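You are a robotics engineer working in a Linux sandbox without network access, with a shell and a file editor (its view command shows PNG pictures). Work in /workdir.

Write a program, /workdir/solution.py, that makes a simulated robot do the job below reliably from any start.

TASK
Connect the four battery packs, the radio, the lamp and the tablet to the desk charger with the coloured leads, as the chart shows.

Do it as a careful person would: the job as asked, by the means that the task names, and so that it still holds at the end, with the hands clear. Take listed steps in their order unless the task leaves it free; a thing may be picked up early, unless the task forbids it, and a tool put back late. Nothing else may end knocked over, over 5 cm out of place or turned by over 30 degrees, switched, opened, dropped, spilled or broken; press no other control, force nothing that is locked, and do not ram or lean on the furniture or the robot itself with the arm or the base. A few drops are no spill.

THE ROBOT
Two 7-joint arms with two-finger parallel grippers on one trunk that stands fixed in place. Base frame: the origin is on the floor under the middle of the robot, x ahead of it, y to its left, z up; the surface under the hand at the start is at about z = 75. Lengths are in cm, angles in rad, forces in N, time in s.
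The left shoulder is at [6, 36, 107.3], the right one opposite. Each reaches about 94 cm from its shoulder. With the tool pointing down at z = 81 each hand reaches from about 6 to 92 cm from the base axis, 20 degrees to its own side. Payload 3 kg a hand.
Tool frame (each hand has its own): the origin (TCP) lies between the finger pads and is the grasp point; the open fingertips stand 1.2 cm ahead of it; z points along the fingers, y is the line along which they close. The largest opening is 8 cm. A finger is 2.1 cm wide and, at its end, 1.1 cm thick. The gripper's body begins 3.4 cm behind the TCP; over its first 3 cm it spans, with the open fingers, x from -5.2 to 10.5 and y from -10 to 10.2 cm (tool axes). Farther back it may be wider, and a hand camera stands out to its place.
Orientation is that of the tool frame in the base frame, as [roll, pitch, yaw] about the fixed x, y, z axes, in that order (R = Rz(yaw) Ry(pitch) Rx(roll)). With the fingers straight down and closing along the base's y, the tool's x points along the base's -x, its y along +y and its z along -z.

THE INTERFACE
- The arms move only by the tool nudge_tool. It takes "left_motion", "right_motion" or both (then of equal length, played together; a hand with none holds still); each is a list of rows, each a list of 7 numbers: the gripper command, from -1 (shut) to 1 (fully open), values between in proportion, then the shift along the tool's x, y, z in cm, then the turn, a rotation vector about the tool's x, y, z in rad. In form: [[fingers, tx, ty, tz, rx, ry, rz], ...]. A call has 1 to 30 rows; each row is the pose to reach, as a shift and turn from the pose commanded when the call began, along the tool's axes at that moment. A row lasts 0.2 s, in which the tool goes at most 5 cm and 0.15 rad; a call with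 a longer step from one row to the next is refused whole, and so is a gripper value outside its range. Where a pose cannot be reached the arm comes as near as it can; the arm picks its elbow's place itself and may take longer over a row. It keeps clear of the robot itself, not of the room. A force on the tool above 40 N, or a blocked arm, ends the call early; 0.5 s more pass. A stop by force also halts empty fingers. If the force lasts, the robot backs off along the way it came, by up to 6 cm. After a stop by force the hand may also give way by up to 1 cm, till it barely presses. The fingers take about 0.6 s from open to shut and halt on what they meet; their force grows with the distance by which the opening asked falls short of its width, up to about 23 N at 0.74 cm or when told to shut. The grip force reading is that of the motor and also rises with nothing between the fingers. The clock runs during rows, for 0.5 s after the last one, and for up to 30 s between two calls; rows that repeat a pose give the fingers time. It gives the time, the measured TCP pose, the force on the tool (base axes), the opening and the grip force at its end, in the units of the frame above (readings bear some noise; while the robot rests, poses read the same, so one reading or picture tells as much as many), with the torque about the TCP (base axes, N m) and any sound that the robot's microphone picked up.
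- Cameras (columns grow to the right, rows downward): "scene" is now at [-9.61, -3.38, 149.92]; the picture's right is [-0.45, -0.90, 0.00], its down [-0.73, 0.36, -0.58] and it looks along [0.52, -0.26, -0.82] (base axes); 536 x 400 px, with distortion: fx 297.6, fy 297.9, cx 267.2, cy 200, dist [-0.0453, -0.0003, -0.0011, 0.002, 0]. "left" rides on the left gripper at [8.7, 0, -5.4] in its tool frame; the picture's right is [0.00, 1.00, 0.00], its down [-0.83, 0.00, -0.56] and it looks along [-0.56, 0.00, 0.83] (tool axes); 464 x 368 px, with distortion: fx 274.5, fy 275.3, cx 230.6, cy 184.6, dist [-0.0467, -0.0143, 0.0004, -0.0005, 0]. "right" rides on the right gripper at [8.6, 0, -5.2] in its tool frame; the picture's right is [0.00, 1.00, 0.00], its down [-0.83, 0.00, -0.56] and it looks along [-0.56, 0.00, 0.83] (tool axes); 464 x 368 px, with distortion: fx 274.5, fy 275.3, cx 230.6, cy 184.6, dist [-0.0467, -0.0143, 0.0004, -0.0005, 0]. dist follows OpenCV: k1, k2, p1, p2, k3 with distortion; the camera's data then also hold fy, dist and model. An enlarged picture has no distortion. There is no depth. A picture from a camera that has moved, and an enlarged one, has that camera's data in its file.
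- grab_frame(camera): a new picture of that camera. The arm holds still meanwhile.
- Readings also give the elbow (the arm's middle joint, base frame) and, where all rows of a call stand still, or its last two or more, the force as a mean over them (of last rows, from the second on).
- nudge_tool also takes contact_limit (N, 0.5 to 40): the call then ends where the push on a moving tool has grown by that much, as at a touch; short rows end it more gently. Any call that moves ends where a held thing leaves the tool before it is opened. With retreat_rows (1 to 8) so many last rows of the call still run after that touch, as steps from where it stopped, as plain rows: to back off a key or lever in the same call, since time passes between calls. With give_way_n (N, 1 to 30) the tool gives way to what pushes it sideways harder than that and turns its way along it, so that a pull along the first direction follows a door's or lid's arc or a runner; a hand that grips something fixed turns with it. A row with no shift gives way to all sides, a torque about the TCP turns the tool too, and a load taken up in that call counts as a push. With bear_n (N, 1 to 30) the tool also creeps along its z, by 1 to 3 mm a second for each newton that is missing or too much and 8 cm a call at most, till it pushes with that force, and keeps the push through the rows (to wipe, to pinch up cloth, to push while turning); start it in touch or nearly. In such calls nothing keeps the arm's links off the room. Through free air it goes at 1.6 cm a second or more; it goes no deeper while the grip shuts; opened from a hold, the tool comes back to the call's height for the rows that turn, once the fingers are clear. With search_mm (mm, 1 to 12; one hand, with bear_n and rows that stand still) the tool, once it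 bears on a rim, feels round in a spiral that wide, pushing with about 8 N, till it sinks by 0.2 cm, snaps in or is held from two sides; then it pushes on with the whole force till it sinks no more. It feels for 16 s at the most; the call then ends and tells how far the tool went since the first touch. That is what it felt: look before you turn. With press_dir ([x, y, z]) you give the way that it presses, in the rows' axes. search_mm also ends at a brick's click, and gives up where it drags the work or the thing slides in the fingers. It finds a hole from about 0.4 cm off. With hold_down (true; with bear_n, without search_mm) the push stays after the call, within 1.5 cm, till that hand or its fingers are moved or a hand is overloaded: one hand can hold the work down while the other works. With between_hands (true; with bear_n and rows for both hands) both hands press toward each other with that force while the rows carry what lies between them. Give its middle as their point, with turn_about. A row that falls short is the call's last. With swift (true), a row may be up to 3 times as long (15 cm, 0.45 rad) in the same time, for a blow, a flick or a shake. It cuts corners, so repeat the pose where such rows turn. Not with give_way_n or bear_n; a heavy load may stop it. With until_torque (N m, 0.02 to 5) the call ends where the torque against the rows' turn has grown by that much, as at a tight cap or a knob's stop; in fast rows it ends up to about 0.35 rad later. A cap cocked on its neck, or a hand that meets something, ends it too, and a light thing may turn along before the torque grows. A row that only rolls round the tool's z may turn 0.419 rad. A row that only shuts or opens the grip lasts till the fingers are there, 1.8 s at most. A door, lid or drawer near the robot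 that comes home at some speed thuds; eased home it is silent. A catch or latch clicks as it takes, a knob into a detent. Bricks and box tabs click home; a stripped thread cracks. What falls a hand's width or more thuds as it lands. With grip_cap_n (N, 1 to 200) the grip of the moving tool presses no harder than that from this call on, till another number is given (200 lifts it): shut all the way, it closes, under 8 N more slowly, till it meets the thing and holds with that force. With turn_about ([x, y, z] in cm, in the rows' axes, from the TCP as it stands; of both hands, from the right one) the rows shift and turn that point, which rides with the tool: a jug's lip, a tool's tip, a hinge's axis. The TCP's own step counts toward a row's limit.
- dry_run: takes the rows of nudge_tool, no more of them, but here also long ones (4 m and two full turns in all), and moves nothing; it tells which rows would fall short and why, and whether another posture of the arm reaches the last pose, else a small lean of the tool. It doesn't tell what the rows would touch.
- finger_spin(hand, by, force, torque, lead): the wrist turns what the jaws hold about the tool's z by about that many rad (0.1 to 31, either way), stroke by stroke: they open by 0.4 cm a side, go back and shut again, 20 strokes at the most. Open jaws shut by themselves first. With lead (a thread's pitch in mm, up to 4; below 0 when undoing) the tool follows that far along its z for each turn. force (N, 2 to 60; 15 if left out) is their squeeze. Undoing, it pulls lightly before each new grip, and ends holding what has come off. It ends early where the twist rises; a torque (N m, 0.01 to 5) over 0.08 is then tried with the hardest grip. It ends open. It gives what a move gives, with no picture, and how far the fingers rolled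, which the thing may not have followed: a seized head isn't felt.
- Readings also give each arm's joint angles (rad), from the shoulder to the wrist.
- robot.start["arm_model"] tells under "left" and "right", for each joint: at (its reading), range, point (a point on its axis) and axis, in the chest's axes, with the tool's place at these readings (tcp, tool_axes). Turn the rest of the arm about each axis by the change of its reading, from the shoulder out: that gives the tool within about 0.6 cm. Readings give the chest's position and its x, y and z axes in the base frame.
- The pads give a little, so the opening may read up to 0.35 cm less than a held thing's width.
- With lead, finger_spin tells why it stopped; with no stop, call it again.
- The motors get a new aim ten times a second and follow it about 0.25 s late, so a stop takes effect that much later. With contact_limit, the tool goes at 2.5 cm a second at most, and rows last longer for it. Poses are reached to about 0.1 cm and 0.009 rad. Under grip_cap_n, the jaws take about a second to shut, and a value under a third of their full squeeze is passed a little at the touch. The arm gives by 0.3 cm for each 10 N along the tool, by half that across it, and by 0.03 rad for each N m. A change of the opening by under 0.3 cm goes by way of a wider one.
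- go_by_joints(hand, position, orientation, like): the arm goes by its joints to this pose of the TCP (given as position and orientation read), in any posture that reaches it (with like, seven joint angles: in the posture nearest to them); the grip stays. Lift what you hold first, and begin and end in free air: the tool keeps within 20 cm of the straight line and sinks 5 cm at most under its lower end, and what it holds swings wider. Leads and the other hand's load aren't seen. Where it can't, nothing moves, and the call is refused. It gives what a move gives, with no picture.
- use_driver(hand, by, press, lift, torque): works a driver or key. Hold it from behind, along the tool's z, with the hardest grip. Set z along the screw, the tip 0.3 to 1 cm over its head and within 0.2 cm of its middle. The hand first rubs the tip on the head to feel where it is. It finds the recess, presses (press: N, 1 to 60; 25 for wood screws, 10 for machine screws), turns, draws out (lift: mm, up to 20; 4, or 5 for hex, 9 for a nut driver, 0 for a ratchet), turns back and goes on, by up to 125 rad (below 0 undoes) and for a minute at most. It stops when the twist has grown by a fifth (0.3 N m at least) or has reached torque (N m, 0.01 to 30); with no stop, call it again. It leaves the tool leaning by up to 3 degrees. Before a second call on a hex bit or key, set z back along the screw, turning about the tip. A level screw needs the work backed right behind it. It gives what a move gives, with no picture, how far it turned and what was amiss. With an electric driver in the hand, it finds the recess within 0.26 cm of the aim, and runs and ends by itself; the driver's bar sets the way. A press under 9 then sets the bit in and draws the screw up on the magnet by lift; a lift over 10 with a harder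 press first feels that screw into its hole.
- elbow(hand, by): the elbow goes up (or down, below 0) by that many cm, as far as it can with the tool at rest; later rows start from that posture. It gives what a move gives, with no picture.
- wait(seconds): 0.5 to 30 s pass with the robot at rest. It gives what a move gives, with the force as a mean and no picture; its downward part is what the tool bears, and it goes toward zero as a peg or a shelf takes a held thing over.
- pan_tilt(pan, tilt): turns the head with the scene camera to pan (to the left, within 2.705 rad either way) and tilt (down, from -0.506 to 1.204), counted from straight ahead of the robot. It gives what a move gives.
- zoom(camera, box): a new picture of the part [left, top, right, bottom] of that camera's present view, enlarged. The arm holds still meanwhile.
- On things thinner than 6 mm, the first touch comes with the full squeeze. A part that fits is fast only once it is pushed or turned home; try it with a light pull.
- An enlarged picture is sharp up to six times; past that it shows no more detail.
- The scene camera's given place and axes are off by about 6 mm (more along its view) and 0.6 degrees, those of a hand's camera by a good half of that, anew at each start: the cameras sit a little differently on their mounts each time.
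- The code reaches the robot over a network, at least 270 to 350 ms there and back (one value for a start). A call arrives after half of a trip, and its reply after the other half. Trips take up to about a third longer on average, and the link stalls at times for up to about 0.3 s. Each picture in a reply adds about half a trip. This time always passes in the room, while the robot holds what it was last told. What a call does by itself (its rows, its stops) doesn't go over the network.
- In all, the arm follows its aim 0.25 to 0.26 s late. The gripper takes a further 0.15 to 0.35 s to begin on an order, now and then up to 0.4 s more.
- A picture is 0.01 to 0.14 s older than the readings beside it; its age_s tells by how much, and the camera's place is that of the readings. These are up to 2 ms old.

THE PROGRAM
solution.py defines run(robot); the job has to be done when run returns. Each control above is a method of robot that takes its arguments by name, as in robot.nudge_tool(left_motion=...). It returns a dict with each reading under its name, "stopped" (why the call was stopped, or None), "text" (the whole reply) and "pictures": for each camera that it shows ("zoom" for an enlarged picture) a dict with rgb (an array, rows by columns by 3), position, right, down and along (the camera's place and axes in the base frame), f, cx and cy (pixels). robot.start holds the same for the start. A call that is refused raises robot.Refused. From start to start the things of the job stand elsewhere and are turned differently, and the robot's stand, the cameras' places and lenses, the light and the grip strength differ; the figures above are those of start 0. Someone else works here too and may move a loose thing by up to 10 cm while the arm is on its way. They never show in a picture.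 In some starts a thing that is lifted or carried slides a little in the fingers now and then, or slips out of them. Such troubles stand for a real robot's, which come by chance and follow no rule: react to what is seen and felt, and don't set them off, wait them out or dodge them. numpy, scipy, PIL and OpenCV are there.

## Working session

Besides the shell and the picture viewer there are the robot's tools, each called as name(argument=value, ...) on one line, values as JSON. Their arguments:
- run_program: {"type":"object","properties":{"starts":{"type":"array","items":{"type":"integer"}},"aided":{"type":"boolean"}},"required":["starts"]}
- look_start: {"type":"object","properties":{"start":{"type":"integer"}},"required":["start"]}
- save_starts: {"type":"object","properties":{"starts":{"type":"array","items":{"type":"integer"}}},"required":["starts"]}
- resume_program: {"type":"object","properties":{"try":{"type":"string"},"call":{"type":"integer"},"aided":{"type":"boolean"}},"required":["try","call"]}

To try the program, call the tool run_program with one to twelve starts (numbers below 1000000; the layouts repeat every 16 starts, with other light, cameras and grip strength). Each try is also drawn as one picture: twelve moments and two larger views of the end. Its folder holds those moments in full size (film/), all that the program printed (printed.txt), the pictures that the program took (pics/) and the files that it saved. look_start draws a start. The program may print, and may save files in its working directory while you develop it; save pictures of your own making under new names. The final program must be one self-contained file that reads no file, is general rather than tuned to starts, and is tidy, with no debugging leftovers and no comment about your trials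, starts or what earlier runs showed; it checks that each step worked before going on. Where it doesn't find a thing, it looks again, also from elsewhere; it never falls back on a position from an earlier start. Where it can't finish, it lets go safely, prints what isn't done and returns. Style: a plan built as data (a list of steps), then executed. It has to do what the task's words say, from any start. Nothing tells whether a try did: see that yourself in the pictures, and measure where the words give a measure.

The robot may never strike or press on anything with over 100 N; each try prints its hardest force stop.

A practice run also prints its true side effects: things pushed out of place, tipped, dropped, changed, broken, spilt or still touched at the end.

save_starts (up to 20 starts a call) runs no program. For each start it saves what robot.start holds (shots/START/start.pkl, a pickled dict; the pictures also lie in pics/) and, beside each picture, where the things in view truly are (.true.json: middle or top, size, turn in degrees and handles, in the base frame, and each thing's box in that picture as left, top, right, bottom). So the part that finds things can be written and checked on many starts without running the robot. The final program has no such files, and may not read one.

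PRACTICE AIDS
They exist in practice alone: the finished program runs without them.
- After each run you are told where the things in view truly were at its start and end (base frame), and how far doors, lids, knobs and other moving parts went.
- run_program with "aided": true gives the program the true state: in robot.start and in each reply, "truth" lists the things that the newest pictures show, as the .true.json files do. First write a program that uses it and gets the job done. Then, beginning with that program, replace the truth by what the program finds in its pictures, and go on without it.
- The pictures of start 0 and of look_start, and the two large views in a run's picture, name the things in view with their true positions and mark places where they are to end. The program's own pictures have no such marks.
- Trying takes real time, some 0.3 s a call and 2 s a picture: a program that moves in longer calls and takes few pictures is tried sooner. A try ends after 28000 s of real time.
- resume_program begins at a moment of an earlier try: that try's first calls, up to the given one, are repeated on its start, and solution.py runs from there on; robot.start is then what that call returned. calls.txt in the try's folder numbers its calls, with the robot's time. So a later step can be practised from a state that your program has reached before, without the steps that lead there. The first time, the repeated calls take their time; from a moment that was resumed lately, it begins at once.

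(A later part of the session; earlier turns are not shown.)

```bash
cd /workdir && cat src/50_job.py
```

```text
# ---------------------------------------------------------------- the work

# where the sockets are looked at from: place along the row from the packs' middle, yaw, pitch, roll
STATIONS = ((0, 0, -0.1, 0), (-2, 0.5, 0.4, -0.25), (1, -0.2, 0.35, 0), (-10, -0.6, 0.1, 0.2), (-20, 0, 0.45, 0),
            (-23, 0.7, 0.1, -0.2), (-30, -0.7, 0.1, 0.25), (-42, -0.3, 0.35, 0.1), (-38, 0.3, 0.3, 0.2),
            (-50, -0.1, 0.4, 0.15), (-52, -0.6, 0.1, 0), (-54, -0.3, 0.2, 0.25))
MORE_STATIONS = ((-54, -0.2, 0.45, 0.25), (-46, 0, 0.2, 0.1), (-36, -0.2, 0.45, 0), (-26, 0.2, 0.3, 0),
                 (-16, -0.2, 0.3, 0), (-4, 0, 0.45, 0), (1, 0.2, 0.3, -0.1))
OVERVIEWS = ((42, -15, 112), (50, 0, 114), (36, 0, 110), (55, -15, 116))
HOVER, CARRY_HEIGHT, FREEING_HEIGHT, TOW_PULL, SNAG_FORCE = 4.5, 8.0, 27.0, 14.0, 2.2
UPRIGHT = attitude(0, -0.1)


class Blocked(Trouble):
    """No grasp reaches the plug where it lies."""


class Lost(Trouble):
    """The plug isn't in any picture."""


def within_reach(position, rotation):
    """The pose, drawn toward the shoulder if the arm would be stretched."""
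    toward = (SHOULDER - position) * (1, 1, 0)
    return position + toward / np.linalg.norm(toward) * 1.2 * max(0, 2.5 - spare_reach(position, rotation)), rotation


class Worker:
    """Does the steps of the plan with the right hand."""

    def __init__(self, robot):
        self.robot, self.hand = robot, Hand(robot, "right")
        self.desk = self.tint = self.held = None
        self.colour_of, self.partner, self.order = {}, {}, ()

    # ---- getting to know the desk

    def make_room(self):
        """Takes the left hand out of the way."""
        left = Hand(self.robot, "left")
        left.move((np.array([38, left.position[1], 110]), attitude()), [30, 48, 108], step=4)

    def survey(self):
        """Finds the sockets and reads the chart."""
        for place in OVERVIEWS:
            self.hand.move((place, attitude()))
            packs = find_packs(self.hand.picture())
            if packs is not None and self.find_sockets(packs):
                return self.read_chart()
        raise Trouble("the sockets weren't found")

    def find_sockets(self, packs):
        hand, views = self.hand, []
        face, middle, height = packs + SOCKET_HEIGHT * UP
        hand.arm.wall = middle - WALL_BESIDE_PACKS
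        hand.reach(hand.aim, (np.array([face - 14, middle - 4, height + 20]), attitude(0, 0.2)))
        for stations in (STATIONS, MORE_STATIONS):
            for along, *angles in stations:
                target = np.array([face, middle + along, height])
                pose = within_reach(*pose_to_see(target - 1.4 * UP, 19, attitude(*angles)))
                with contextlib.suppress(Awkward):
                    hand.reach(hand.aim, pose, then=[(pose[0] + 4 * LEFT, UPRIGHT)])
                    views.append(hand.picture(target, 22))
            for band, scatter in ((2.0, 1.5), (1.0, 0.4), (1.0, 0.25)):
                sightings = [s for view in views
                             for s in spot_sockets(view, face, (middle - 66, middle + 10), (height - band, height + band))]
                groups = group_sightings(sightings, scatter) if sightings else []
                if len(groups) < 6:
                    break
                hand.mount, places = calibrate(groups, hand.mount)
                face, _, height = np.median(places, 0)
                for view in views:
                    view.set_mount(hand.mount)
            else:
                sockets = name_sockets(groups, places)
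                if sockets:
                    self.desk = Desk(sockets)
                    hand.arm.wall = self.desk.wall
                    log("DESK", hand.mount, self.desk.face, self.desk.top, places.T); keep("desk", (hand.mount, sockets))  #DBG
                    return True
        hand.shift(15 * UP)
        return False

    def read_chart(self):
        for back, aside, pitch in ((30, 0, 0.5), (28, 6, 0.45), (32, -6, 0.55), (34, -12, 0.5), (34, 12, 0.5), (24, 0, 0.35)):
            middle = self.desk.sockets["port A"] + (18, aside - 1, 15)
            self.travel(middle + (-back, 0, 22), attitude(0, pitch), opening=8)
            chart = read_chart(self.hand.picture(middle, 54), middle)
            log("CHART", chart)  #DBG
            if chart:
                for colour, (port, device) in chart.items():
                    self.colour_of.update({port: colour, device: colour})
                    self.partner.update({port: device, device: port})
                    self.desk.expect_loop(colour, (port, device))
                return
        raise Trouble("the chart couldn't be read")

    # ---- moving and looking

    def upright(self, position):
        """A pose near this place, in the open and with the wrist well bent, from which the arm can go anywhere."""
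        x, y, z = position
        x = np.clip(x, SHOULDER[0] + 28, self.desk.face - 13)
        return self.desk.off_the_wall(np.array([x, y, max(z, self.desk.top + CARRY_HEIGHT)]), UPRIGHT)

    def travel(self, position, rotation, step=3.0, then=(), **options):
        """Up, across and down again, clear of the devices and the wall; true if the hand got there."""
        hand = self.hand
        rise = self.desk.top + CARRY_HEIGHT - hand.aim[0][2]
        if rise > 1 and options.get("opening", 0) > hand.opening:
            hand.shift(rise * UP, step=1.0, rest=0)
        if angle_between(hand.aim[1], UPRIGHT) > 0.3 or hand.arm.slack(hand.joints) < 0.3:
            try:
                if not self.cross(self.upright(hand.aim[0]), step=step, **options):
                    return False
            except Awkward:
                self.unwind()
        return self.cross((position, rotation), step=step, then=[*then, self.upright(position)], **options)

    def cross(self, goal, step, **options):
        hand, desk = self.hand, self.desk
        for z in desk.top + CARRY_HEIGHT + np.arange(0, 19, 3):
            ends = [(np.array([*at[:2], max(at[2], z)]), turned) for at, turned in (hand.aim, goal)]
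            across = [desk.off_the_wall(*pose) for pose in ends[:1] + poses_along(ends[0], ends[1:], step - 0.5)]
            if desk.room(*map(np.array, zip(*across)), np.full(len(across), hand.width)).min() > 0.8:
                break
        return hand.reach(*across, goal, step=step, **options)

    def unwind(self):
        """Rises, and goes by the joints to an easy posture from one that leads nowhere."""
        hand, desk = self.hand, self.desk
        log("UNWIND")  #DBG
        x, y, _ = self.upright(hand.aim[0])[0]
        hand.move(np.array([x, y, desk.top + 18]), step=2.0)
        pose = desk.off_the_wall(np.array([desk.face - 15, y, desk.top + 18]), UPRIGHT, 5.0)
        hand.go_by_joints(pose, hand.arm.easy_posture(pose, hand.joints))

    def look(self, target=None, span=None, ignored=None):
        """A picture with its colours sorted, but not within the `ignored` hulls: the devices and their plugs."""
        view, desk = self.hand.picture(target, span), self.desk
        view.hidden += desk.shapes() + [plug.corners(0.2) for plug in desk.plugged.values()] if ignored is None else ignored
        table = desk.table[::5, ::5]
        if self.tint is None:
            shade, seen = view.sample(table)
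            self.tint = np.median(shade[seen], 0)
            log("TINT", self.tint); keep("tint", self.tint)  #DBG
        return view.sort_colours(self.tint, table)

    def look_down(self, place, height, span=None):
        """A picture of the table around a place, from nearly straight above."""
        desk, rotation = self.desk, attitude(0, -0.25)
        eye = np.array([min(place[0] - 0.2 * height, desk.face - 12), place[1], desk.top + height])
        self.travel(*desk.off_the_wall(*within_reach(eye - rotation @ CAMERA_IN_TOOL, rotation)), opening=8)
        view = self.look(place if span else None, span)
        desk.note_leads(view)
        return view

    def sockets_for(self, colour):
        return [socket for socket, its in self.colour_of.items() if its == colour]

    def loose(self, colour):
        """The sockets that still wait for a plug of this colour."""
        return [socket for socket in self.sockets_for(colour) if socket not in self.desk.plugged]

    def leads_before(self, colour):
        """The sockets of each lead that is connected before this one."""
        return [self.sockets_for(other) for other in COLOURS if other not in self.order[self.order.index(colour):]]

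    def in_the_way(self, socket, leads):
        """How far the plug for this socket, or its cable near it, lies within the loops of these leads."""
        if socket not in self.desk.lying:
            return -np.inf
        return self.desk.intrusion(leads, np.array([self.desk.lying[socket].point(along) for along in (0.5, -4, -8)])).max()

    def connected(self):
        """The sockets of each lead that is plugged in at both ends."""
        return [self.sockets_for(colour) for colour in COLOURS if not self.loose(colour)]

    def open_leads(self):
        return [colour for colour in COLOURS if self.loose(colour)]

    def note_plugs(self, colour, spotted):
        """Keeps where the loose plugs of a lead lie; gives the sockets whose plugs were among the spotted."""
        sockets = self.loose(colour)
        plugs = best_plugs(spotted, [PLUG_FOR[socket] for socket in sockets])

        def strayed(order):
            return sum(np.linalg.norm(plug.middle - self.desk.lying[socket].middle)
                       for socket, plug in zip(sockets, order) if plug and socket in self.desk.lying)

        if PLUG_FOR[sockets[0]] == "round":
            plugs = min(itertools.permutations(plugs), key=strayed)
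        found = {socket: plug for socket, plug in zip(sockets, plugs) if plug}
        self.desk.lying.update(found)
        log("  found", found)  #DBG
        return list(found)

    def scan(self, colours, closer=False):
        """Looks over the whole table for the loose plugs of these leads."""
        desk = self.desk
        height, rows, count = (24, (-8, -21), 4) if closer else (30, (-15.5,), 3)
        places = grid(desk.face + np.array(rows), np.linspace(desk.wall + 14, desk.edge - 14, count), desk.top).reshape(-1, 3)
        if abs(places[-1, 1] - self.hand.position[1]) < abs(places[0, 1] - self.hand.position[1]):
            places = places[::-1]
        return self.look_for(colours, places, height)

    def look_for(self, colours, places, height):
        """Looks down at these places for the loose plugs of these leads; gives the sockets whose plugs were seen."""
        desk, spotted = self.desk, {colour: [] for colour in colours}
        for place in places:
            with contextlib.suppress(Awkward):
                view = self.look_down(place, height)
                for colour in colours:
                    kinds = [PLUG_FOR[socket] for socket in self.loose(colour)]
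                    spotted[colour] += spot_plugs(view, colour, kinds, desk.table[:, desk.around(place, 21)[1]])
        return [socket for colour in colours for socket in self.note_plugs(colour, spotted[colour])]

    def find_plugs(self):
        """Finds all loose plugs, with a closer look if one is missing."""
        colours = self.open_leads()
        if len(self.scan(colours)) < sum(len(self.loose(colour)) for colour in colours):
            self.scan(colours, closer=True)

    def locate(self, socket):
        """The plug for this socket in a fresh picture from above, and that picture."""
        colour, desk = self.colour_of[socket], self.desk
        kinds = [PLUG_FOR[its] for its in self.loose(colour)]
        for closer in (None, False, True):
            if closer is not None and socket not in self.scan([colour], closer):
                continue
            for _ in range(2 if socket in self.desk.lying else 0):
                place = self.desk.lying[socket].middle
                view = self.look_down(place, 24, 26)
                if socket not in self.note_plugs(colour, spot_plugs(view, colour, kinds, desk.table[desk.around(place, 14)])):
                    break
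                if np.linalg.norm(self.desk.lying[socket].middle - place) < 5:
                    return self.desk.lying[socket], view
        raise Lost("its plug wasn't found")

    # ---- handling a plug

    def pick(self, socket, goal, misses):
        """Takes the plug for this socket from the table, in a grip that suits the `goal` socket if there is one."""
        hand, desk = self.hand, self.desk
        plug, above = self.locate(socket)
        grasp = plan_grasp(desk, plug, goal, misses)
        if grasp is None:
            raise Blocked("the plug lies out of the hand's reach")
        self.hover(grasp)
        views = [above, self.look(plug.middle, 9)]
        lying, leaning = (fit_plug(plug, views, spread) for spread in (LYING, LEANING))
        closer = leaning if leaning.match > lying.match + 0.04 else lying
        log("    second look", lying, leaning)  #DBG
        if closer.match < 0.4:
            raise Trouble("the plug isn't where it was seen")
        if closer.match > 0.7:
            plug, grasp = closer, plan_grasp(desk, closer, goal, misses) or grasp
        on_edge = plug.kind == "round" and abs(leaning.roll) > 0.3
        if not self.close_on(grasp, plug.width, 0.37 if on_edge else 0.1):
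            on_its_side = plug.kind != "round" and abs(hand.width + 0.08 - plug.height) < 0.15
            hand.grip(max(hand.width, plug.width) + 1)
            if on_its_side:
                self.topple(plug, (-1) ** misses)
            raise Trouble("the fingers don't hold it alone")
        held = plug.seen_from(hand.position, hand.rotation)
        along = held.axes[:, 0] * (1, 0, 1) / np.hypot(*held.axes[::2, 0])
        self.held = held.at(held.point(-1.4) * (1, 0, 1) + 1.4 * along, np.c_[along, LEFT, np.cross(along, LEFT)])
        self.held.spin = np.pi / 4 * (hand.width > plug.width + 0.1)
        back = max(0, plug.point(plug.tip)[0] - (desk.face - 4))
        hand.move(hand.aim[0] + 1.3 * UP, hand.aim[0] + (-back, 0, 1.8), step=0.5, rest=0, contact_limit=SNAG_FORCE)
        if self.in_the_way(socket, self.connected()) > 1:
            self.free_lead(socket)

    def topple(self, plug, side):
        """Tips over a plug that stands on its side between the open fingers."""
        hand, desk = self.hand, self.desk
        log("TOPPLE")  #DBG
        lowest = finger_points(*hand.aim, hand.width)[:, 2].min()
        start = hand.aim[0] + (desk.top + 0.65 * plug.width - lowest) * UP
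        sweep = side * (hand.width / 2 + 1.2) * hand.rotation[:, 1] * (1, 1, 0)
        end = start + sweep if desk.room(start + sweep, hand.rotation, hand.width) > 0.2 else start - sweep
        hand.move(start, end, step=0.4, contact_limit=SNAG_FORCE)

    def free_lead(self, socket):
        """Lifts the held plug high, so that its lead slips out from under others, unless it is plugged in."""
        hand, desk = self.hand, self.desk
        if self.anchor(socket) is None:
            log("FREE")  #DBG
            x, y, _ = self.upright(hand.aim[0])[0]
            low, high = (np.array([x, y, desk.top + height]) for height in (CARRY_HEIGHT, FREEING_HEIGHT))
            if self.travel(low, UPRIGHT, step=2.0, contact_limit=SNAG_FORCE, then=[high]):
                hand.move(high, step=2.0, contact_limit=SNAG_FORCE)
                hand.move(low, step=1.5)

    def hover(self, grasp, then=()):
        if not self.travel(grasp.position + HOVER * UP, grasp.rotation, opening=grasp.opening, then=[grasp.position, *then]):
            raise Trouble("the hand didn't get over the plug")

    def close_on(self, grasp, width, excess=0.1):
        """Comes down around a plug or cable of that width and shuts the fingers; true if they hold just that."""
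        hand = self.hand
        hand.move((grasp.position + HOVER * UP, grasp.rotation), grasp.position + 1.5 * UP, opening=grasp.opening, step=1.2, rest=2)
        if hand.move(grasp.position, step=0.2, rest=2, contact_limit=2.5) and abs(hand.position[2] - grasp.position[2]) > 0.05:
            hand.settle(contact_limit=2.5)
        log("    touch off", hand.position - grasp.position)  #DBG
        if hand.position[2] > grasp.position[2] + 0.45:
            raise Trouble("something is under the fingers")
        slant = abs(hand.rotation[2, 1])
        while hand.opening > width + 2.2 or slant > 0.05 and hand.opening > width + 0.31:
            narrower = max(width + 0.3, hand.opening - 1.6)
            hand.shift(-UP * (hand.opening - narrower) / 2 * slant, opening=narrower, rest=1, contact_limit=6)
        hand.grip(0)
        return -0.27 < hand.width - width < excess

    def drag_out(self, socket):
        """Draws a plug that the fingers can't get at into the open by its cable."""
        hand, desk, plug = self.hand, self.desk, self.desk.lying[socket]
        self.look_down(plug.point(-7), 30)
        drag = plan_drag(desk, plug, self.anchor(socket))
        if drag is None:
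            raise Trouble("its cable is out of the hand's reach")
        grasp, poses, self.desk.lying[socket] = drag
        self.hover(grasp, then=poses[-1:])
        if not self.close_on(grasp._replace(position=grasp.position - 0.07 * UP), 2 * CABLE_RADIUS):
            self.let_go(hand.width + 1)
            raise Trouble("the fingers don't hold its cable alone")
        hand.follow(poses, contact_limit=SNAG_FORCE)
        hand.shift(-0.8 * UP, step=0.3, contact_limit=2.5)
        self.let_go(1.2)

    def anchor(self, socket):
        """Where the other end of this socket's lead is plugged in, or None."""
        partner = self.desk.plugged.get(self.partner[socket])
        return partner.middle if partner else None

    def carry(self, socket, position, rotation):
        """Brings the held plug there; if its cable catches, goes back, frees the lead and tries once more."""
        start = self.hand.aim
        for last_try in (False, True):
            arrived = self.travel(position, rotation, step=2.0, contact_limit=SNAG_FORCE)
            self.check_hold()
            if arrived:
                return
            log("CAUGHT")  #DBG
            self.travel(*self.upright(start[0]), step=2.0, contact_limit=SNAG_FORCE)
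            if not last_try:
                self.free_lead(socket)
        raise Trouble("the lead or the hand caught on something")

    def check_hold(self):
        if self.hand.width < self.held.width - 0.4:
            raise Trouble("the plug slipped out")
        if self.hand.width > self.held.width + self.held.spin / 2 + 0.1:
            raise Trouble("something is caught beside the plug")

    def tow(self, socket, other):
        """Draws the lead's other plug into the open by the held one."""
        desk, start = self.desk, other.middle
        side = 1 if start[1] < (desk.wall + desk.edge) / 2 else -1
        back = min(start[0] - max(desk.face - 31, SHOULDER[0] + 28), CABLE_LENGTH)
        across = np.sqrt((CABLE_LENGTH + 3 + TOW_PULL) ** 2 - back ** 2)
        goal = np.array([start[0] - back, np.clip(start[1] + side * across, desk.wall + 13, desk.edge), desk.top + CARRY_HEIGHT])
        self.carry(socket, goal, attitude(0, 0.1))
        toward = (goal - start) * (1, 1, 0)
        distance = np.linalg.norm(toward)
        return other.at(other.front + toward / distance * max(0, distance - CABLE_LENGTH - 3), other.axes)

    def examine(self, socket, least_patch):
        """Sees how the plug sits in the fingers, with the table behind it."""
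        hand, desk = self.hand, self.desk
        place = np.array([desk.face - 13, desk.sockets[socket][1], desk.top + CARRY_HEIGHT])
        self.carry(socket, *desk.off_the_wall(place, UPRIGHT))
        self.held.spin *= hand.width > self.held.width + 0.1
        expected = self.held.carried_by(hand.position, hand.rotation)
        seen = fit_plug(expected, [self.look(expected.middle, 6, [])], HELD)
        log("    held", expected, "->", seen, "by", expected.axes.T @ (seen.front - expected.front))  #DBG
        if seen.match < 0.6:
            raise Trouble("the plug isn't seen between the fingers")
        self.held = seen.seen_from(hand.position, hand.rotation)
        log("    patch", round(patch(self.held), 2), "lean", desk.way_in(self.held, socket))  #DBG
        if patch(self.held) < least_patch or desk.way_in(self.held, socket) is None:
            raise Trouble("the plug needs a better grip")

    def held_pitch(self):
        """The hand's pitch at which the held plug is level."""
        return np.arctan2(self.held.axes[2, 0], -self.held.axes[0, 0])

    def push_in(self, socket):
        """Pushes the held plug into the socket; true if it snapped in, else it is drawn back."""
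        hand, desk, held = self.hand, self.desk, self.held
        axes = level(*LEANS[desk.way_in(held, socket)])
        ready = held.hand_pose(desk.sockets[socket] - held.tip * axes[:, 0] - (0.9, 0, 0.05), axes)
        hand.reach(hand.aim, desk.off_the_wall(ready[0] + (-3, 0, 1), ready[1]), step=1.5, rest=0,
                   then=[ready, ready[0] + 2 * FORWARD, self.upright(ready[0])])
        if not hand.move(ready, step=0.6, rest=2, contact_limit=5):
            hand.shift(-3 * FORWARD, step=0.4)
            return False
        hand.settle()
        self.check_hold()
        hand.shift((held.tip + 1.8) * FORWARD, step=0.15, contact_limit=16)
        log("    pushed", hand.sounds, held.carried_by(hand.position, hand.rotation).front - desk.sockets[socket])  #DBG
        if "snap" not in hand.sounds:
            self.check_hold()
            hand.move(hand.aim[0], rest=1, bear_n=18, search_mm=3, press_dir=[float(v) for v in FORWARD @ hand.rotation])
            log("    searched", hand.sounds, held.carried_by(hand.position, hand.rotation).front - desk.sockets[socket])  #DBG
        if "snap" in hand.sounds:
            return True
        hand.shift(-3 * FORWARD, step=0.4)
        return False

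    def let_go(self, opening, way=UP):
        """Opens the fingers and draws them off what they held."""
        self.hand.grip(opening)
        self.held = None
        self.hand.shift(2.2 * way, step=0.5, rest=0)

    def put_down(self, socket):
        """Lays the held plug on a free part of the table."""
        hand, desk, held = self.hand, self.desk, self.held
        if hand.width > held.width - 0.4:
            spot = desk.free_spot(held.colour, hand.position, self.anchor(socket)) - 0.7 * FORWARD
            pitch = np.clip(self.held_pitch(), 0, 0.45)
            with contextlib.suppress(Awkward):
                self.travel(spot + (tip_depth(pitch) + 2.5) * UP, attitude(0, pitch), step=2.0, contact_limit=SNAG_FORCE, then=[spot])
        self.lower(socket)

    def lower(self, socket):
        """Sets the held plug on the table under the hand."""
        hand = self.hand
        lowest = finger_points(*hand.aim, hand.width)[:, 2].min()
        hand.shift((self.desk.top + 0.1 - lowest) * UP, step=0.3, contact_limit=2.5)
        self.desk.lying[socket] = self.held.carried_by(hand.position, hand.rotation)
        self.let_go(self.held.width + 0.8)

    def slide_back(self, socket):
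        """Takes the held plug low over the table to a place outside the loops that come before its own."""
        hand, desk = self.hand, self.desk
        others = [plug for its, plug in self.desk.lying.items() if its != socket]
        spot = desk.parking_spot(self.desk.lying[socket], self.leads_before(self.held.colour), others)
        log("    spot", spot, "from", self.desk.lying[socket].middle)  #DBG
        pitch = np.clip(self.held_pitch(), 0, 0.45)
        goal = spot - 0.7 * FORWARD + (tip_depth(pitch) + 1.8) * UP, attitude(0, pitch)
        way = [desk.off_the_wall(*pose, 0.6) for pose in poses_along(hand.aim, [goal], 1.0)]
        arrived = hand.reach(hand.aim, *way, step=1.5, contact_limit=SNAG_FORCE)
        self.check_hold()
        if not arrived:
            raise Trouble("the lead or the hand caught on something")
        self.lower(socket)

    def seat(self, socket):
        """Puts the held plug into the socket and lets go of it."""
        desk, colour = self.desk, self.held.colour
        for least_patch in (WEAK_PATCH, FIRM_PATCH):
            self.examine(socket, least_patch)
            if self.push_in(socket):
                desk.plugged[socket] = self.held.at(desk.sockets[socket], np.eye(3))
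                del desk.lying[socket]
                if not self.loose(colour):
                    desk.leads[colour] = desk.loops[colour].copy()
                log("DONE", socket)  #DBG
                return self.let_go(self.held.width + 0.3, -self.hand.rotation[:, 2])
        raise Trouble("the plug didn't snap in")

    def with_plug(self, socket, goal, action, tries):
        """Takes the plug for this socket and acts with it; after a trouble it tries again in another way."""
        misses = 0
        for _ in range(tries):
            log("STEP", action.__name__, socket, self.colour_of[socket], "misses", misses)  #DBG
            try:
                self.pick(socket, goal, misses)
                return action(socket)
            except Lost:
                raise
            except Trouble as trouble:
                log("TROUBLE", trouble)  #DBG
                last = trouble
            misses = 0 if self.held else misses + 1
            if self.held:
                self.put_down(socket)
            elif isinstance(last, Blocked) or misses % 2 == 0:
                try:
                    self.drag_out(socket)
                except Trouble as trouble:
                    log("TROUBLE in drag", trouble)  #DBG
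                    last = trouble
        raise last

    def deliver(self, socket):
        """Seats the held plug, after towing the lead's other end out if the hand couldn't get at that."""
        desk, partner = self.desk, self.partner[socket]
        other = desk.lying.get(partner)
        if other and not plan_grasp(desk, left_lying(other, desk.sockets[socket]), partner):
            if other.middle[1] < desk.wall + 20 or not plan_drag(desk, other, desk.sockets[socket]):
                with contextlib.suppress(Awkward):
                    self.desk.lying[partner] = self.tow(socket, other)
        self.seat(socket)

    # ---- the steps

    def plug_in(self, socket):
        """Brings the right plug to this socket and pushes it home."""
        self.with_plug(socket, socket, self.deliver, tries=6)

    def park(self, socket):
        """Takes the plug for this socket out of the way of the leads that come before its own."""
        self.with_plug(socket, None, self.slide_back, tries=3)

    def make_way(self, socket):
        """Parks the plugs that have come to lie where the loop of this socket's lead will be."""
        desk, colour = self.desk, self.colour_of[socket]
        lead, later = self.sockets_for(colour), [other for other in self.order[self.order.index(colour) + 1:] if self.loose(other)]
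        middle = np.array([desk.face - 14, np.mean([desk.sockets[its][1] for its in lead]), desk.top])
        for its in self.look_for(later, [middle], 30) if later else ():
            if self.in_the_way(its, [lead]) > 1.5:
                log("MAKE WAY", its, round(float(self.in_the_way(its, [lead])), 1))  #DBG
                with contextlib.suppress(Trouble):
                    self.park(its)

    def inspect(self):
        """Looks at every plug in its socket, from more sides if in doubt; one that isn't there counts as loose again."""
        desk, self.hand.heard_pop = self.desk, False
        for group in (DEVICES[:4], PORTS[:4], PORTS[4:], DEVICES[4:6], DEVICES[6:]):
            doubts = {socket: 1.0 for socket in group if socket in desk.plugged}
            for offset, pitch in (((1.5, 0, 13), -0.25), ((3, 0, 16), 0.1), ((0, 3, 21), 0.0)):
                with contextlib.suppress(Awkward):
                    if doubts:
                        middle = np.mean([desk.plugged[socket].middle for socket in doubts], 0)
                        self.travel(*desk.off_the_wall(*within_reach(middle + offset, attitude(0, pitch))), opening=8)
                        view = self.look(middle, 18, desk.shapes())
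                        doubts = {socket: doubt - self.looks_home(socket, view) for socket, doubt in doubts.items()}
                        doubts = {socket: doubt for socket, doubt in doubts.items() if doubt > 0}
            for socket in doubts:
                del desk.plugged[socket]

    def looks_home(self, socket, view):
        """1 if the picture shows the plug right in its socket, 0.5 if it shows it about there, else 0."""
        seen = fit_plug(self.desk.plugged[socket], [view], SEATED)
        inward, aside, _ = seen.front - self.desk.sockets[socket]
        log("CHECK", socket, seen, seen.front - self.desk.sockets[socket])  #DBG
        return (seen.match > 0.33 and inward > -0.4) * (1.0 if inward > -0.25 and abs(aside) < 0.2 else 0.5)

    def withdraw(self):
        """Takes the hand away from the work, empty."""
        if self.held:
            self.put_down(next(s for s in self.loose(self.held.colour) if PLUG_FOR[s] == self.held.kind))
        if self.desk:
            try:
                self.travel(self.desk.sockets["port A"] + (-20, 0, 26), attitude(), opening=8)
            except Awkward:
                self.hand.shift(10 * UP)
```

```bash
cd /workdir && cat src/60_plan.py
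```

```text
# ---------------------------------------------------------------- the plan

Step = namedtuple("Step", "action socket")
ROUNDS = 5


def order_ends(worker, colour):
    """The lead's two sockets in the order that disturbs its other end least; round plugs may swap sockets."""
    desk, lying = worker.desk, worker.desk.lying
    sockets = worker.loose(colour)
    if sum(socket in lying for socket in sockets) < 2:
        return sorted(sockets, key=lambda socket: socket not in lying)
    plugs = [lying[socket] for socket in sockets]
    options = []
    for pairing in (plugs, plugs[::-1]) if plugs[0].kind == "round" else (plugs,):
        for (first, plug), (second, other) in itertools.permutations(zip(sockets, pairing)):
            goal = desk.sockets[first]
            before, between, after = plug.middle[1] - other.middle[1], goal[1] - other.middle[1], goal[1] - desk.sockets[second][1]
            cost = 2 * (before * between < 0) + 0.7 * (between * after < 0) + max(0, abs(between) - 15) / 6
            cost += 3 * (before * between < 0 and between * after < 0)
            cost += (abs(between) < 3) * (6 if other.middle[0] > desk.face - 8 else 1.5)
            grasps = plan_grasp(desk, plug, first), plan_grasp(desk, left_lying(other, goal), second)
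            cost += (grasps[0].cost if grasps[0] else 50) + (grasps[1].cost if grasps[1] else 5)
            options.append((cost, {first: plug, second: other}))
    log("ENDS", colour, [(round(float(c), 1), [(s, round(float(p.middle[1]), 1)) for s, p in o.items()]) for c, o in options])  #DBG
    best = min(options, key=lambda option: option[0])[1]
    lying.update(best)
    return list(best)


def hindrance(worker, earlier, later):
    """How much harder it is to take up a lead that lies under a later one."""
    desk = worker.desk
    cost = min(3, np.sum(desk.cuts(earlier) & (desk.leads[later] > 0.6)) / 12)
    for plug in filter(None, map(worker.desk.lying.get, worker.loose(earlier))):
        zone = plug.front + grid(np.linspace(-3, 0.5, 15), np.linspace(-1.8, 1.8, 19), 0) @ plug.axes.T
        cost += 10 * desk.look_up(desk.leads[later], zone).mean()
    return cost


def order_leads(worker):
    """The open leads in the order in which the fewest plugs have to make way for the others' loops."""
    colours = worker.open_leads()
    pairs = list(itertools.permutations(colours, 2))
    hindrances = {pair: hindrance(worker, *pair) for pair in pairs}
    depths = {(earlier, socket): worker.in_the_way(socket, [worker.sockets_for(earlier)])
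              for earlier, later in pairs for socket in worker.loose(later)}
    sockets = {colour: worker.loose(colour) for colour in colours}

    def cost(order):
        retreats = [max(depths[earlier, socket] for earlier in order[:number])
                    for number, colour in enumerate(order) if number for socket in sockets[colour]]
        return sum(1 + retreat / 6 for retreat in retreats if retreat > 0) + sum(map(hindrances.get, itertools.combinations(order, 2)))

    order = min(itertools.permutations(colours), key=cost)
    log("ORDER", order, round(float(cost(order)), 1), {p: round(float(hindrances[p]), 1) for p in itertools.combinations(order, 2) if hindrances[p] > 0.3})  #DBG
    return order


def plan_parking(worker):
    """A step for each plug that would get under the loop of an earlier lead; the farthest back go first."""
    worker.order = order_leads(worker)
    sockets = [socket for colour in worker.order for socket in worker.loose(colour)
               if worker.in_the_way(socket, worker.leads_before(colour)) > 0]
    sockets.sort(key=lambda socket: worker.desk.lying[socket].middle[0])
    log("PARK", [(s, worker.colour_of[s], round(float(worker.in_the_way(s, worker.leads_before(worker.colour_of[s]))), 1)) for s in sockets])  #DBG
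    return [Step(Worker.park, socket) for socket in sockets]


def plan_leads(worker):
    """For each open socket, lead by lead: clear the place for the lead's loop, then put the plug in."""
    worker.order = order_leads(worker)
    sockets = [socket for colour in worker.order for socket in order_ends(worker, colour)]
    log("PLAN", sockets)  #DBG
    return [Step(action, socket) for socket in sockets for action in (Worker.make_way, Worker.plug_in)]


def execute(worker, plan):
    """Does the steps in their order; breaks off if a plug is heard to come out of its socket."""
    for step in plan:
        if worker.hand.heard_pop:
            return
        try:
            step.action(worker, step.socket)
        except Trouble as trouble:
            print(f"{step.socket}: {trouble}")
            log("GAVE UP", step, trouble)  #DBG


def run(robot):
    worker = Worker(robot)
    try:
        worker.make_room()
        worker.survey()
        for _ in range(ROUNDS):
            if worker.open_leads():
                for planner in (plan_parking, plan_leads):
                    worker.find_plugs()
                    execute(worker, planner(worker))
                worker.inspect()
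    except (Trouble, robot.Refused) as trouble:
        print("Stopped:", trouble)
        log(traceback.format_exc())  #DBG
    worker.withdraw()
    missing = [socket for socket in PLUG_FOR if not worker.desk or socket not in worker.desk.plugged]
    print("Not connected: " + ", ".join(missing) if missing else "All leads are connected.")
    log("END", missing)  #DBG
```

```bash
cd /workdir && cat src/10_view.py src/15_colours.py src/30_plugs.py; cat dev.py ed.py tr.sh ev.sh; ls runs | tail -20
```

```text
# ---------------------------------------------------------------- pictures

class View:
    """A picture with its camera; `mount` corrects its given place and axes, `hidden` are hulls to ignore."""

    def __init__(self, picture, mount, hidden):
        self.picture, self.hidden = picture, hidden
        self.rgb = np.asarray(picture["rgb"], np.float32)
        self.focal = np.array([picture["f"], picture.get("fy", picture["f"])], float)
        self.centre = np.array([picture["cx"], picture["cy"]], float)
        dist = picture.get("dist")
        self.dist = np.zeros(5) if dist is None else np.asarray(dist, float)
        self.set_mount(mount)

    def set_mount(self, mount):
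        self.mount = mount  #DBG
        axes = np.array([self.picture[k] for k in ("right", "down", "along")], float).T
        self.position = np.asarray(self.picture["position"], float) + axes @ mount[:3]
        self.axes = axes @ Rotation.from_rotvec(mount[3:6]).as_matrix()

    def project(self, points):
        q = (np.asarray(points, float) - self.position) @ self.axes
        depth = np.maximum(q[..., 2], 0.5)
        x, y = q[..., 0] / depth, q[..., 1] / depth
        k1, k2, p1, p2, k3 = self.dist
        r2 = np.minimum(x * x + y * y, 1.6)
        gain = 1 + r2 * (k1 + r2 * (k2 + r2 * k3))
        xd = x * gain + 2 * p1 * x * y + p2 * (r2 + 2 * x * x)
        yd = y * gain + 2 * p2 * x * y + p1 * (r2 + 2 * y * y)
        return np.stack([xd, yd], -1) * self.focal + self.centre

    def rays(self, pixels):
        matrix = np.array([[self.focal[0], 0, self.centre[0]], [0, self.focal[1], self.centre[1]], [0, 0, 1]])
        xy = cv2.undistortPoints(np.asarray(pixels, float).reshape(-1, 1, 2), matrix, self.dist)[:, 0]
        return np.c_[xy, np.ones(len(xy))] @ self.axes.T

    def on_plane(self, pixels, axis, value):
        """Where the pixels' rays meet the plane `coordinate[axis] == value`."""
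        rays = self.rays(pixels)
        return self.position + rays * ((value - self.position[axis]) / rays[:, axis])[:, None]

    def sample(self, points, image=None):
        """The picture (or an image of its size) at a grid of points, and which of them are in it."""
        image = self.rgb if image is None else image
        uv = self.project(points).astype(np.float32)
        height, width = image.shape[:2]
        inside = (uv[..., 0] >= 0) & (uv[..., 0] <= width - 1) & (uv[..., 1] >= 0) & (uv[..., 1] <= height - 1)
        return cv2.remap(image, uv[..., 0], uv[..., 1], cv2.INTER_LINEAR, borderMode=cv2.BORDER_REPLICATE), inside

    def mask_of(self, hulls):
        mask = np.zeros(self.rgb.shape[:2], np.float32)
        for corners in hulls:
            if ((corners - self.position) @ self.axes[:, 2]).min() > 1:
                cv2.fillConvexPoly(mask, cv2.convexHull(self.project(corners).round().astype(np.int32)), 1.0)
        return mask

    def sort_colours(self, tint, table):
        """Works out the colour masks; `tint` is the table's colour in this camera, `table` are points on it."""
        self.blocked = self.mask_of(self.hidden)
        shade, seen = self.sample(table)
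        shade = shade[seen & (self.sample(table, self.blocked)[0] == 0)] / tint
        brightness = np.percentile(shade.min(-1), 70) if len(shade) > 20 else 0.7
        white = tint * np.clip(brightness, 0.3, 2.0)
        self.masks = colour_masks(cv2.GaussianBlur(self.rgb, (0, 0), 0.6), white)
        for mask in self.masks.values():
            mask *= 1 - self.blocked
        self.coloured = sum(self.masks[colour] for colour in HUES)
        return self

    def others(self, colour):
        """Where leads of another colour are; black ones are left out, as shadows look like them."""
        return np.minimum(self.coloured - (0 if colour == "black" else self.masks[colour]), 1)

    def covered(self, colour):
        """Where something of this colour may be hidden."""
        return np.maximum(self.others(colour), self.blocked)


def peaks(score, floor, size):
    rows, cols = np.nonzero((score == ndimage.maximum_filter(score, size)) & (score > floor))
    return sorted(zip(rows, cols), key=lambda at: -score[at])
# ---------------------------------------------------------------- colours

# hue, how far it may be off (degrees), full saturation
HUES = {"red": (0, 11, 0.7), "orange": (22, 11, 0.7), "yellow": (45, 12, 0.7),
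        "green": (127, 40, 0.48), "blue": (217, 18, 0.65), "purple": (254, 18, 0.45)}
COLOURS = (*HUES, "black")


def colour_masks(rgb, white):
    """For each lead colour, how much of each pixel (0 to 1) has it; `white` is the light background's colour."""
    red, green, blue = np.moveaxis(rgb / np.asarray(white, np.float32), -1, 0)
    warm, fresh = red - (green + blue) / 2, (green - blue) * 0.866
    value = np.maximum(np.maximum(red, green), blue)
    hue, chroma = np.degrees(np.arctan2(fresh, warm)), np.hypot(warm, fresh)
    saturation = chroma / (value + 0.05)
    masks = {}
    for colour, (middle, reach, full) in HUES.items():
        off = np.abs((hue - middle + 180) % 360 - 180)
        masks[colour] = (np.clip((saturation / full - 0.2) / 0.6, 0, 1) * np.clip((reach - off) / 4 + 0.5, 0, 1)
                         * np.clip((chroma - 0.05) / 0.05, 0, 1))
    masks["black"] = np.clip((0.52 - value) / 0.24, 0, 1) * np.clip((0.13 - chroma) / 0.05, 0, 1)
    return masks
# ---------------------------------------------------------------- plugs

# length, width and height of the body, length of the metal tip
PLUG_SIZES = {"round": (2.4, 1.1, 1.1, 0.9), "flat": (2.3, 1.6, 0.9, 0.95), "small": (2.3, 1.3, 0.9, 0.7),
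              "cable": (2.8, 0.4, 0.4, 0.0)}
BOOT_LENGTH, CABLE_RADIUS, BODY_ROUNDING = 0.95, 0.2, 0.2
MAP_STEP = 0.1

# how far a plug's pose may be off before a picture: along, aside, up, roll, pitch, yaw
LYING = np.array([1.0, 1.0, 0.1, 0.06, 0.05, 0.5])
LEANING = np.array([1.0, 1.0, 0.5, 0.4, 0.2, 0.5])
HELD = np.array([0.25, 0.04, 0.4, 0.02, 0.2, 0.02])
SEATED = np.array([0.6, 0.1, 0.05, 0.03, 0.03, 0.05])


class Plug:
    """A plug's pose: `front` is the middle of its body's front, the first of its `axes` points along the tip.

    `spin` turns the body of a round plug about its tip, which makes no difference to the socket.
    """

    def __init__(self, colour, kind, front, axes, spin=0.0):
        self.colour, self.kind, self.front, self.axes, self.spin, self.match = colour, kind, front, axes, spin, 0.0
        self.length, self.width, self.height, self.tip = PLUG_SIZES[kind]
        self.yaw, self.roll = np.arctan2(axes[1, 0], axes[0, 0]), -np.arctan2(axes[2, 1], axes[2, 2])
        self.middle, self.tilted = self.point(-self.length / 2), kind != "round" and abs(self.roll) > 0.2
    def __repr__(self):  #DBG
        return f"{self.colour} {self.kind} {self.front} ypr {Rotation.from_matrix(self.axes).as_euler('ZYX')} m{self.match:.2f}"  #DBG

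    def point(self, along):
        return self.front + along * self.axes[:, 0]

    def at(self, front, axes):
        return Plug(self.colour, self.kind, front, axes, self.spin)

    def moved(self, by):
        return self.at(self.front + self.axes @ by[:3], self.axes @ Rotation.from_rotvec(by[3:]).as_matrix())

    def seen_from(self, position, rotation):
        """The plug in the frame of a hand with this pose."""
        return self.at((self.front - position) @ rotation, rotation.T @ self.axes)

    def carried_by(self, position, rotation):
        """A held plug in the base frame, for this pose of the hand."""
        return self.at(position + rotation @ self.front, rotation @ self.axes)

    def hand_pose(self, front, axes):
        """The pose of the hand that puts a held plug there."""
        rotation = axes @ self.axes.T
        return front - rotation @ self.front, rotation

    def corners(self, margin=0.0):
        half = np.array([self.length, self.width, self.height]) / 2 + margin
        return self.middle + grid(*np.outer(half, [-1, 1])).reshape(-1, 3) @ (self.axes @ turning(0, self.spin)).T

    def parts(self):
        """Body, boot and the cable's beginning, each as the points of a convex core and a radius around it."""
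        ring = np.roll(heading(np.arange(8) * np.pi / 4), 1, -1) @ self.axes.T
        rear, end = self.point(-self.length), self.point(-self.length - BOOT_LENGTH)
        return [(self.corners(-BODY_ROUNDING), BODY_ROUNDING), (np.r_[rear + 0.38 * ring, end + 0.26 * ring], 0.0),
                (np.array([end, end - self.axes[:, 0]]), CABLE_RADIUS)]


def level(yaw=0.0, pitch=0.0, roll=0.0):
    """The axes of a plug that was level and pointed ahead, after the hand has turned it by these angles."""
    return attitude(yaw, pitch, roll) @ attitude().T


def hull_distance(points, corners):
    """Signed distance of plane points from the convex hull of `corners`."""
    start = corners[cv2.convexHull(corners.astype(np.float32), returnPoints=False)[:, 0]]
    ex, ey = (np.roll(start, -1, 0) - start).T[..., None]
    dx, dy = points[:, 0] - start[:, :1], points[:, 1] - start[:, 1:]
    along = np.clip((dx * ex + dy * ey) / (ex * ex + ey * ey + 1e-9), 0, 1)
    distance = np.sqrt(((dx - along * ex) ** 2 + (dy - along * ey) ** 2).min(0))
    side = dx * ey - dy * ex
    return np.where((side < 0).all(0) | (side > 0).all(0), -distance, distance)


class Outline:
    """What a picture shows within `reach` of a plug, on a plane through it that faces the camera."""

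    STEP = 0.06

    def __init__(self, view, plug, reach):
        self.eye, self.centre = view.position, plug.middle
        self.sight = (self.centre - self.eye) / np.linalg.norm(self.centre - self.eye)
        across = np.cross(view.axes[:, 1], self.sight)
        across /= np.linalg.norm(across)
        self.plane = np.array([across, np.cross(self.sight, across)])
        solid = np.concatenate([self.flatten(core)[0] for core, _ in plug.parts()[:2]])
        spans = [np.arange(low - reach - 0.2, high + reach + 0.2, self.STEP) for low, high in zip(solid.min(0), solid.max(0))]
        flat = np.stack(np.meshgrid(*spans, indexing="ij"), -1)
        own, seen = view.sample(self.centre + flat @ self.plane, view.masks[plug.colour])
        hidden = view.sample(self.centre + flat @ self.plane, view.covered(plug.colour))[0]
        if plug.colour == "black":
            own = ndimage.grey_closing(own, 7)
        self.points, usable = flat.reshape(-1, 2), (seen & (hidden < 0.3)).ravel()
        distance = self.distance(plug, 2)
        self.visible = usable[distance < 0].mean()
        cable, scale = self.flatten(np.array([plug.point(-plug.length - BOOT_LENGTH - more) for more in (0.4, 2.5)]))
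        usable &= (distance < reach) & ((hull_distance(self.points, cable) > 0.45 * scale) | (distance < -0.1))
        self.points, self.own = self.points[usable], own.ravel()[usable]

    def flatten(self, points):
        rays = points - self.eye
        scale = (self.centre - self.eye) @ self.sight / (rays @ self.sight)
        return rays @ self.plane.T * scale[:, None], scale.mean()

    def distance(self, plug, count=3):
        flat = [(*self.flatten(core), radius) for core, radius in plug.parts()[:count]]
        return np.min([hull_distance(self.points, core) - radius * scale for core, scale, radius in flat], 0)


def fit_plug(prior, views, spread):
    """The pose that matches the plug's outline in the pictures best; `spread` is how far `prior` may be off."""
    by = np.zeros(6)
    for reach, softness in ((0.7, 0.16), (0.45, 0.09), (0.3, 0.06)):
        plug = prior.moved(by)
        outlines = [Outline(view, plug, reach) for view in views]
        if min(len(outline.own) for outline in outlines) < 80:
            return plug
        own = np.concatenate([outline.own for outline in outlines])
        distance, *nudged = [np.concatenate([outline.distance(pose) for outline in outlines])
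                             for pose in [plug] + [prior.moved(by + nudge) for nudge in 0.02 * np.eye(6)]]
        slope, weight, change = (np.array(nudged) - distance).T / 0.02, 6 * softness, np.zeros(6)
        for _ in range(6):
            edge = np.tanh((distance + slope @ change) / softness)
            jacobian = slope * (0.5 * (edge * edge - 1) / softness)[:, None]
            change -= np.linalg.solve(weight * jacobian.T @ jacobian + np.diag(spread ** -2.0),
                                      weight * jacobian.T @ (0.5 - 0.5 * edge - own) + (by + change) / spread ** 2)
            change = np.clip(change, -reach, reach)
        by += change
    plug = prior.moved(by)
    overlaps = [np.array([0.5 - 0.5 * np.tanh(outline.distance(plug) / softness), outline.own]) for outline in outlines]
    plug.match = min(pair.min(0).sum() / (pair.max(0).sum() + 1e-6) for pair in overlaps)
    plug.match *= min(1, 0.4 + max(outline.visible for outline in outlines))
    return plug


def plug_filters(yaw):
    """Averaging kernels for the two halves of a plug's body, its boot, and the places that it leaves free."""
    span = np.arange(-26, 27) * MAP_STEP
    x, y = np.meshgrid(span, span, indexing="ij")
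    along, aside = x * np.cos(yaw) + y * np.sin(yaw), np.abs(y * np.cos(yaw) - x * np.sin(yaw))
    zones = ((0, 1.0, 0, 0.46), (-1.0, 0, 0, 0.46), (-2.5, -1.4, 0, 0.2), (1.6, 2.3, 0, 0.46), (-2.4, -1.7, 0.55, 0.9))
    masks = [(along > a) & (along <= b) & (aside >= c) & (aside < d) for a, b, c, d in zones]
    return [(mask / mask.sum()).astype(np.float32).ravel() for mask in masks]


PLUG_YAWS = np.arange(-18, 18) * np.pi / 18
PLUG_FILTERS = np.array([plug_filters(yaw) for yaw in PLUG_YAWS]).transpose(1, 2, 0)


def spot_plugs(view, colour, kinds, table):
    """What may be plugs of that colour on `table` (a grid MAP_STEP apart), each as {kind: its fit as that kind}."""
    own, seen = view.sample(table + 0.6 * UP, view.masks[colour])
    if colour == "black":
        own = ndimage.grey_closing(own, 4)
    own = np.pad(own * seen, 26)
    filled = np.maximum(own, 0.5 * np.pad(view.sample(table + 0.6 * UP, view.covered(colour))[0] * seen, 26))
    solid = ndimage.uniform_filter(own, 9)[26:-26:2, 26:-26:2]
    spots = 2 * np.argwhere(solid > 0.45)[np.argsort(-solid[solid > 0.45])[:1200]]
    if not len(spots):
        return []
    own, filled = (np.array([image[i:i + 53, j:j + 53].ravel() for i, j in spots]) for image in (own, filled))
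    front, rear, boot, ahead, beside = PLUG_FILTERS
    score = np.minimum(filled @ front, filled @ rear) + 0.4 * filled @ boot - 0.6 * own @ ahead - 0.5 * own @ beside
    found, tried = [], []
    for n in np.argsort(-score.max(1)):
        middle, yaw = table[tuple(spots[n])], PLUG_YAWS[score[n].argmax()]
        if score[n].max() < 0.7 or len(tried) == 4:
            break
        if all(np.linalg.norm(middle - other) > 1.1 for other in tried):
            tried.append(middle)
            guesses = [Plug(colour, kind, middle + heading(yaw) * 1.15 + UP * PLUG_SIZES[kind][2] / 2, level(yaw))
                       for kind in set(kinds)]
            found.append({guess.kind: fit_plug(guess, [view], LYING) for guess in guesses})
            log("      cand", round(float(score[n].max()), 2), list(found[-1].values()))  #DBG
    return found


def best_plugs(spotted, kinds):
    """Of the spotted ones, the different plugs that match the kinds best; one for each kind, or None."""
    def worth(plugs):
        real = [plug for plug in plugs if plug]
        if any(np.linalg.norm(a.middle - b.middle) < 1.0 for a, b in itertools.combinations(real, 2)):
            return -1
        return sum(plug.match - 0.66 for plug in real)

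    return max(itertools.product(*([None] + [fits[kind] for fits in spotted] for kind in kinds)), key=worth)
import glob,pickle,re,sys,json,time
for f in sorted(glob.glob('/workdir/src/*.py')): exec(compile(open(f).read(),f,'exec'))
np.set_printoptions(precision=3,suppress=True,linewidth=200)
def L(s,n,run='009'): return list(pickle.load(open(f'runs/{run}_start{s}/{n}.pkl','rb'))['pictures'].values())[0]
def rough(s): return [float(x) for x in re.search(r'ROUGH (\S+) (\S+)',open(f'runs/009_start{s}/printed.txt').read()).groups()]
S9=(0,2,5,7,8,10,13,14)
def draw(v,plugs,k=2,gain=1.5):
    im=cv2.resize(np.clip(v.rgb*gain,0,255).astype(np.uint8)[...,::-1],None,fx=k,fy=k,interpolation=cv2.INTER_CUBIC)
    for p in plugs:
        h=cv2.convexHull(((v.project(p.corners())+.5)*k-.5).round().astype(np.int32)); cv2.polylines(im,[h],True,(255,255,255),1)
        u=(v.project(p.point(1.5))*k).astype(int); cv2.putText(im,f'{p.kind[0]}{p.match:.2f}',(int(u[0])-20,int(u[1])+8),0,.45,(0,255,255),1)
    return im
def picfile(d,n): return [f for f in sorted(glob.glob(f'runs/{d}/pics/*.png'),key=lambda f:int(f.split('/')[-1].split('_')[0])) if '/000_' not in f][n]
def V(d,n):
    p,m,h=pickle.load(open(f'runs/{d}/pics.pkl','rb'))[n]
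    return View(dict(p,rgb=cv2.imread(picfile(d,n))[...,::-1]),m,h)
def state(s):
    d=f'runs/0{19 if s<8 else 20}_start{s}'
    w=Worker.__new__(Worker); w.desk=Desk(pickle.load(open(d+'/desk.pkl','rb'))[1]); st,leads=pickle.load(open(d+'/state.pkl','rb'))
    w.desk.leads={c:np.pad(l,((0,0),(0,max(0,w.desk.table.shape[1]-l.shape[1]))))[:,:w.desk.table.shape[1]] for c,l in leads.items()}; w.lying={}; w.colour_of={}; w.partner={}; w.misses=0; w.held=None
    for k,(c,kind,f,a,m) in st.items(): w.lying[k]=Plug(c,kind,f,a); w.lying[k].match=m
    for colour,(port,device) in {'red': ('port 4', 'pack 3'), 'orange': ('port A', 'lamp'), 'yellow': ('port 3', 'pack 4'), 'green': ('port C', 'tablet'), 'blue': ('port 2', 'pack 1'), 'purple': ('port B', 'radio'), 'black': ('port 1', 'pack 2')}.items():
        w.colour_of.update({port: colour, device: colour}); w.partner.update({port: device, device: port}); w.desk.expect_loop(colour,(port,device))
    return w
BGR={'red':(0,0,220),'orange':(0,130,255),'yellow':(0,210,230),'green':(0,160,0),'blue':(220,80,0),'purple':(200,0,150),'black':(0,0,0)}
def mapimg(w,k=0.5):
    d=w.desk; im=np.full((*d.table.shape[:2],3),235.,np.float32)
    for c in COLOURS[::-1]: a=d.leads[c][...,None]; im=im*(1-a)+a*np.array(BGR[c])
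    im=np.pad(im,((0,12),(0,0),(0,0)),constant_values=180).astype(np.uint8)
    for s,p in d.sockets.items(): cv2.circle(im,(int((p[1]-d.table[0,0,1])*10),im.shape[0]-7),6,BGR[w.colour_of[s]],-1)
    return cv2.resize(im[::-1,::-1],None,fx=k,fy=k,interpolation=cv2.INTER_AREA)
def sub(f,*pairs):
    f='/workdir/src/'+f; s=open(f).read()
    for a,b in zip(pairs[::2],pairs[1::2]):
        assert s.count(a)==1,(f,a,s.count(a)); s=s.replace(a,b)
    open(f,'w').write(s)
def between(f,a,b,new):
    f='/workdir/src/'+f; s=open(f).read(); assert s.count(a)==1,(a,s.count(a)); i=s.index(a); j=s.index(b,i+1) if b else len(s)
    open(f,'w').write(s[:i]+new+s[j:])
#!/bin/bash
# tr.sh run : trouble summary per start
for d in runs/$1_start*; do echo "== ${d#runs/}: $(grep -c DONE $d/log.txt) done, $(grep -c 'STEP slide' $d/log.txt) parks; $(awk '/^STEP/{st=$2" "$3" "$4} /^TROUBLE|^CAUGHT|^FREE|^TOPPLE|^MAKE WAY|^UNWIND|^GAVE|heard: pop|leant|blocked/{s=$0; if (s ~ /heard: pop/) s="POP"; gsub(/TROUBLE |the /,"",s); if (st!=last) printf "\n   %d %s: ", NR, st; last=st; printf "%s; ", substr(s,1,26)}' $d/log.txt | cut -c1-${2:-330})"; done
#!/bin/bash
# ev.sh run_start from to : events without moves
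sed -n "$2,$3p" runs/$1/log.txt | grep -vE "^ +[0-9]+s |cand|swing|touch off|PIC|CHECK|second look|held |patch|pushed" | sed 's/ \+/ /g; s/ypr \[ \?\([-0-9.]*\) [^]]*\]/y\1/g' | cut -c1-${4:-200}
023_start29
023_start31
024_start33
024_start35
024_start40
024_start41
024_start43
024_start47
025_start128
025_start129
025_start130
025_start131
025_start132
025_start133
025_start136
025_start137
025_start138
025_start139
025_start142
025_start143
```

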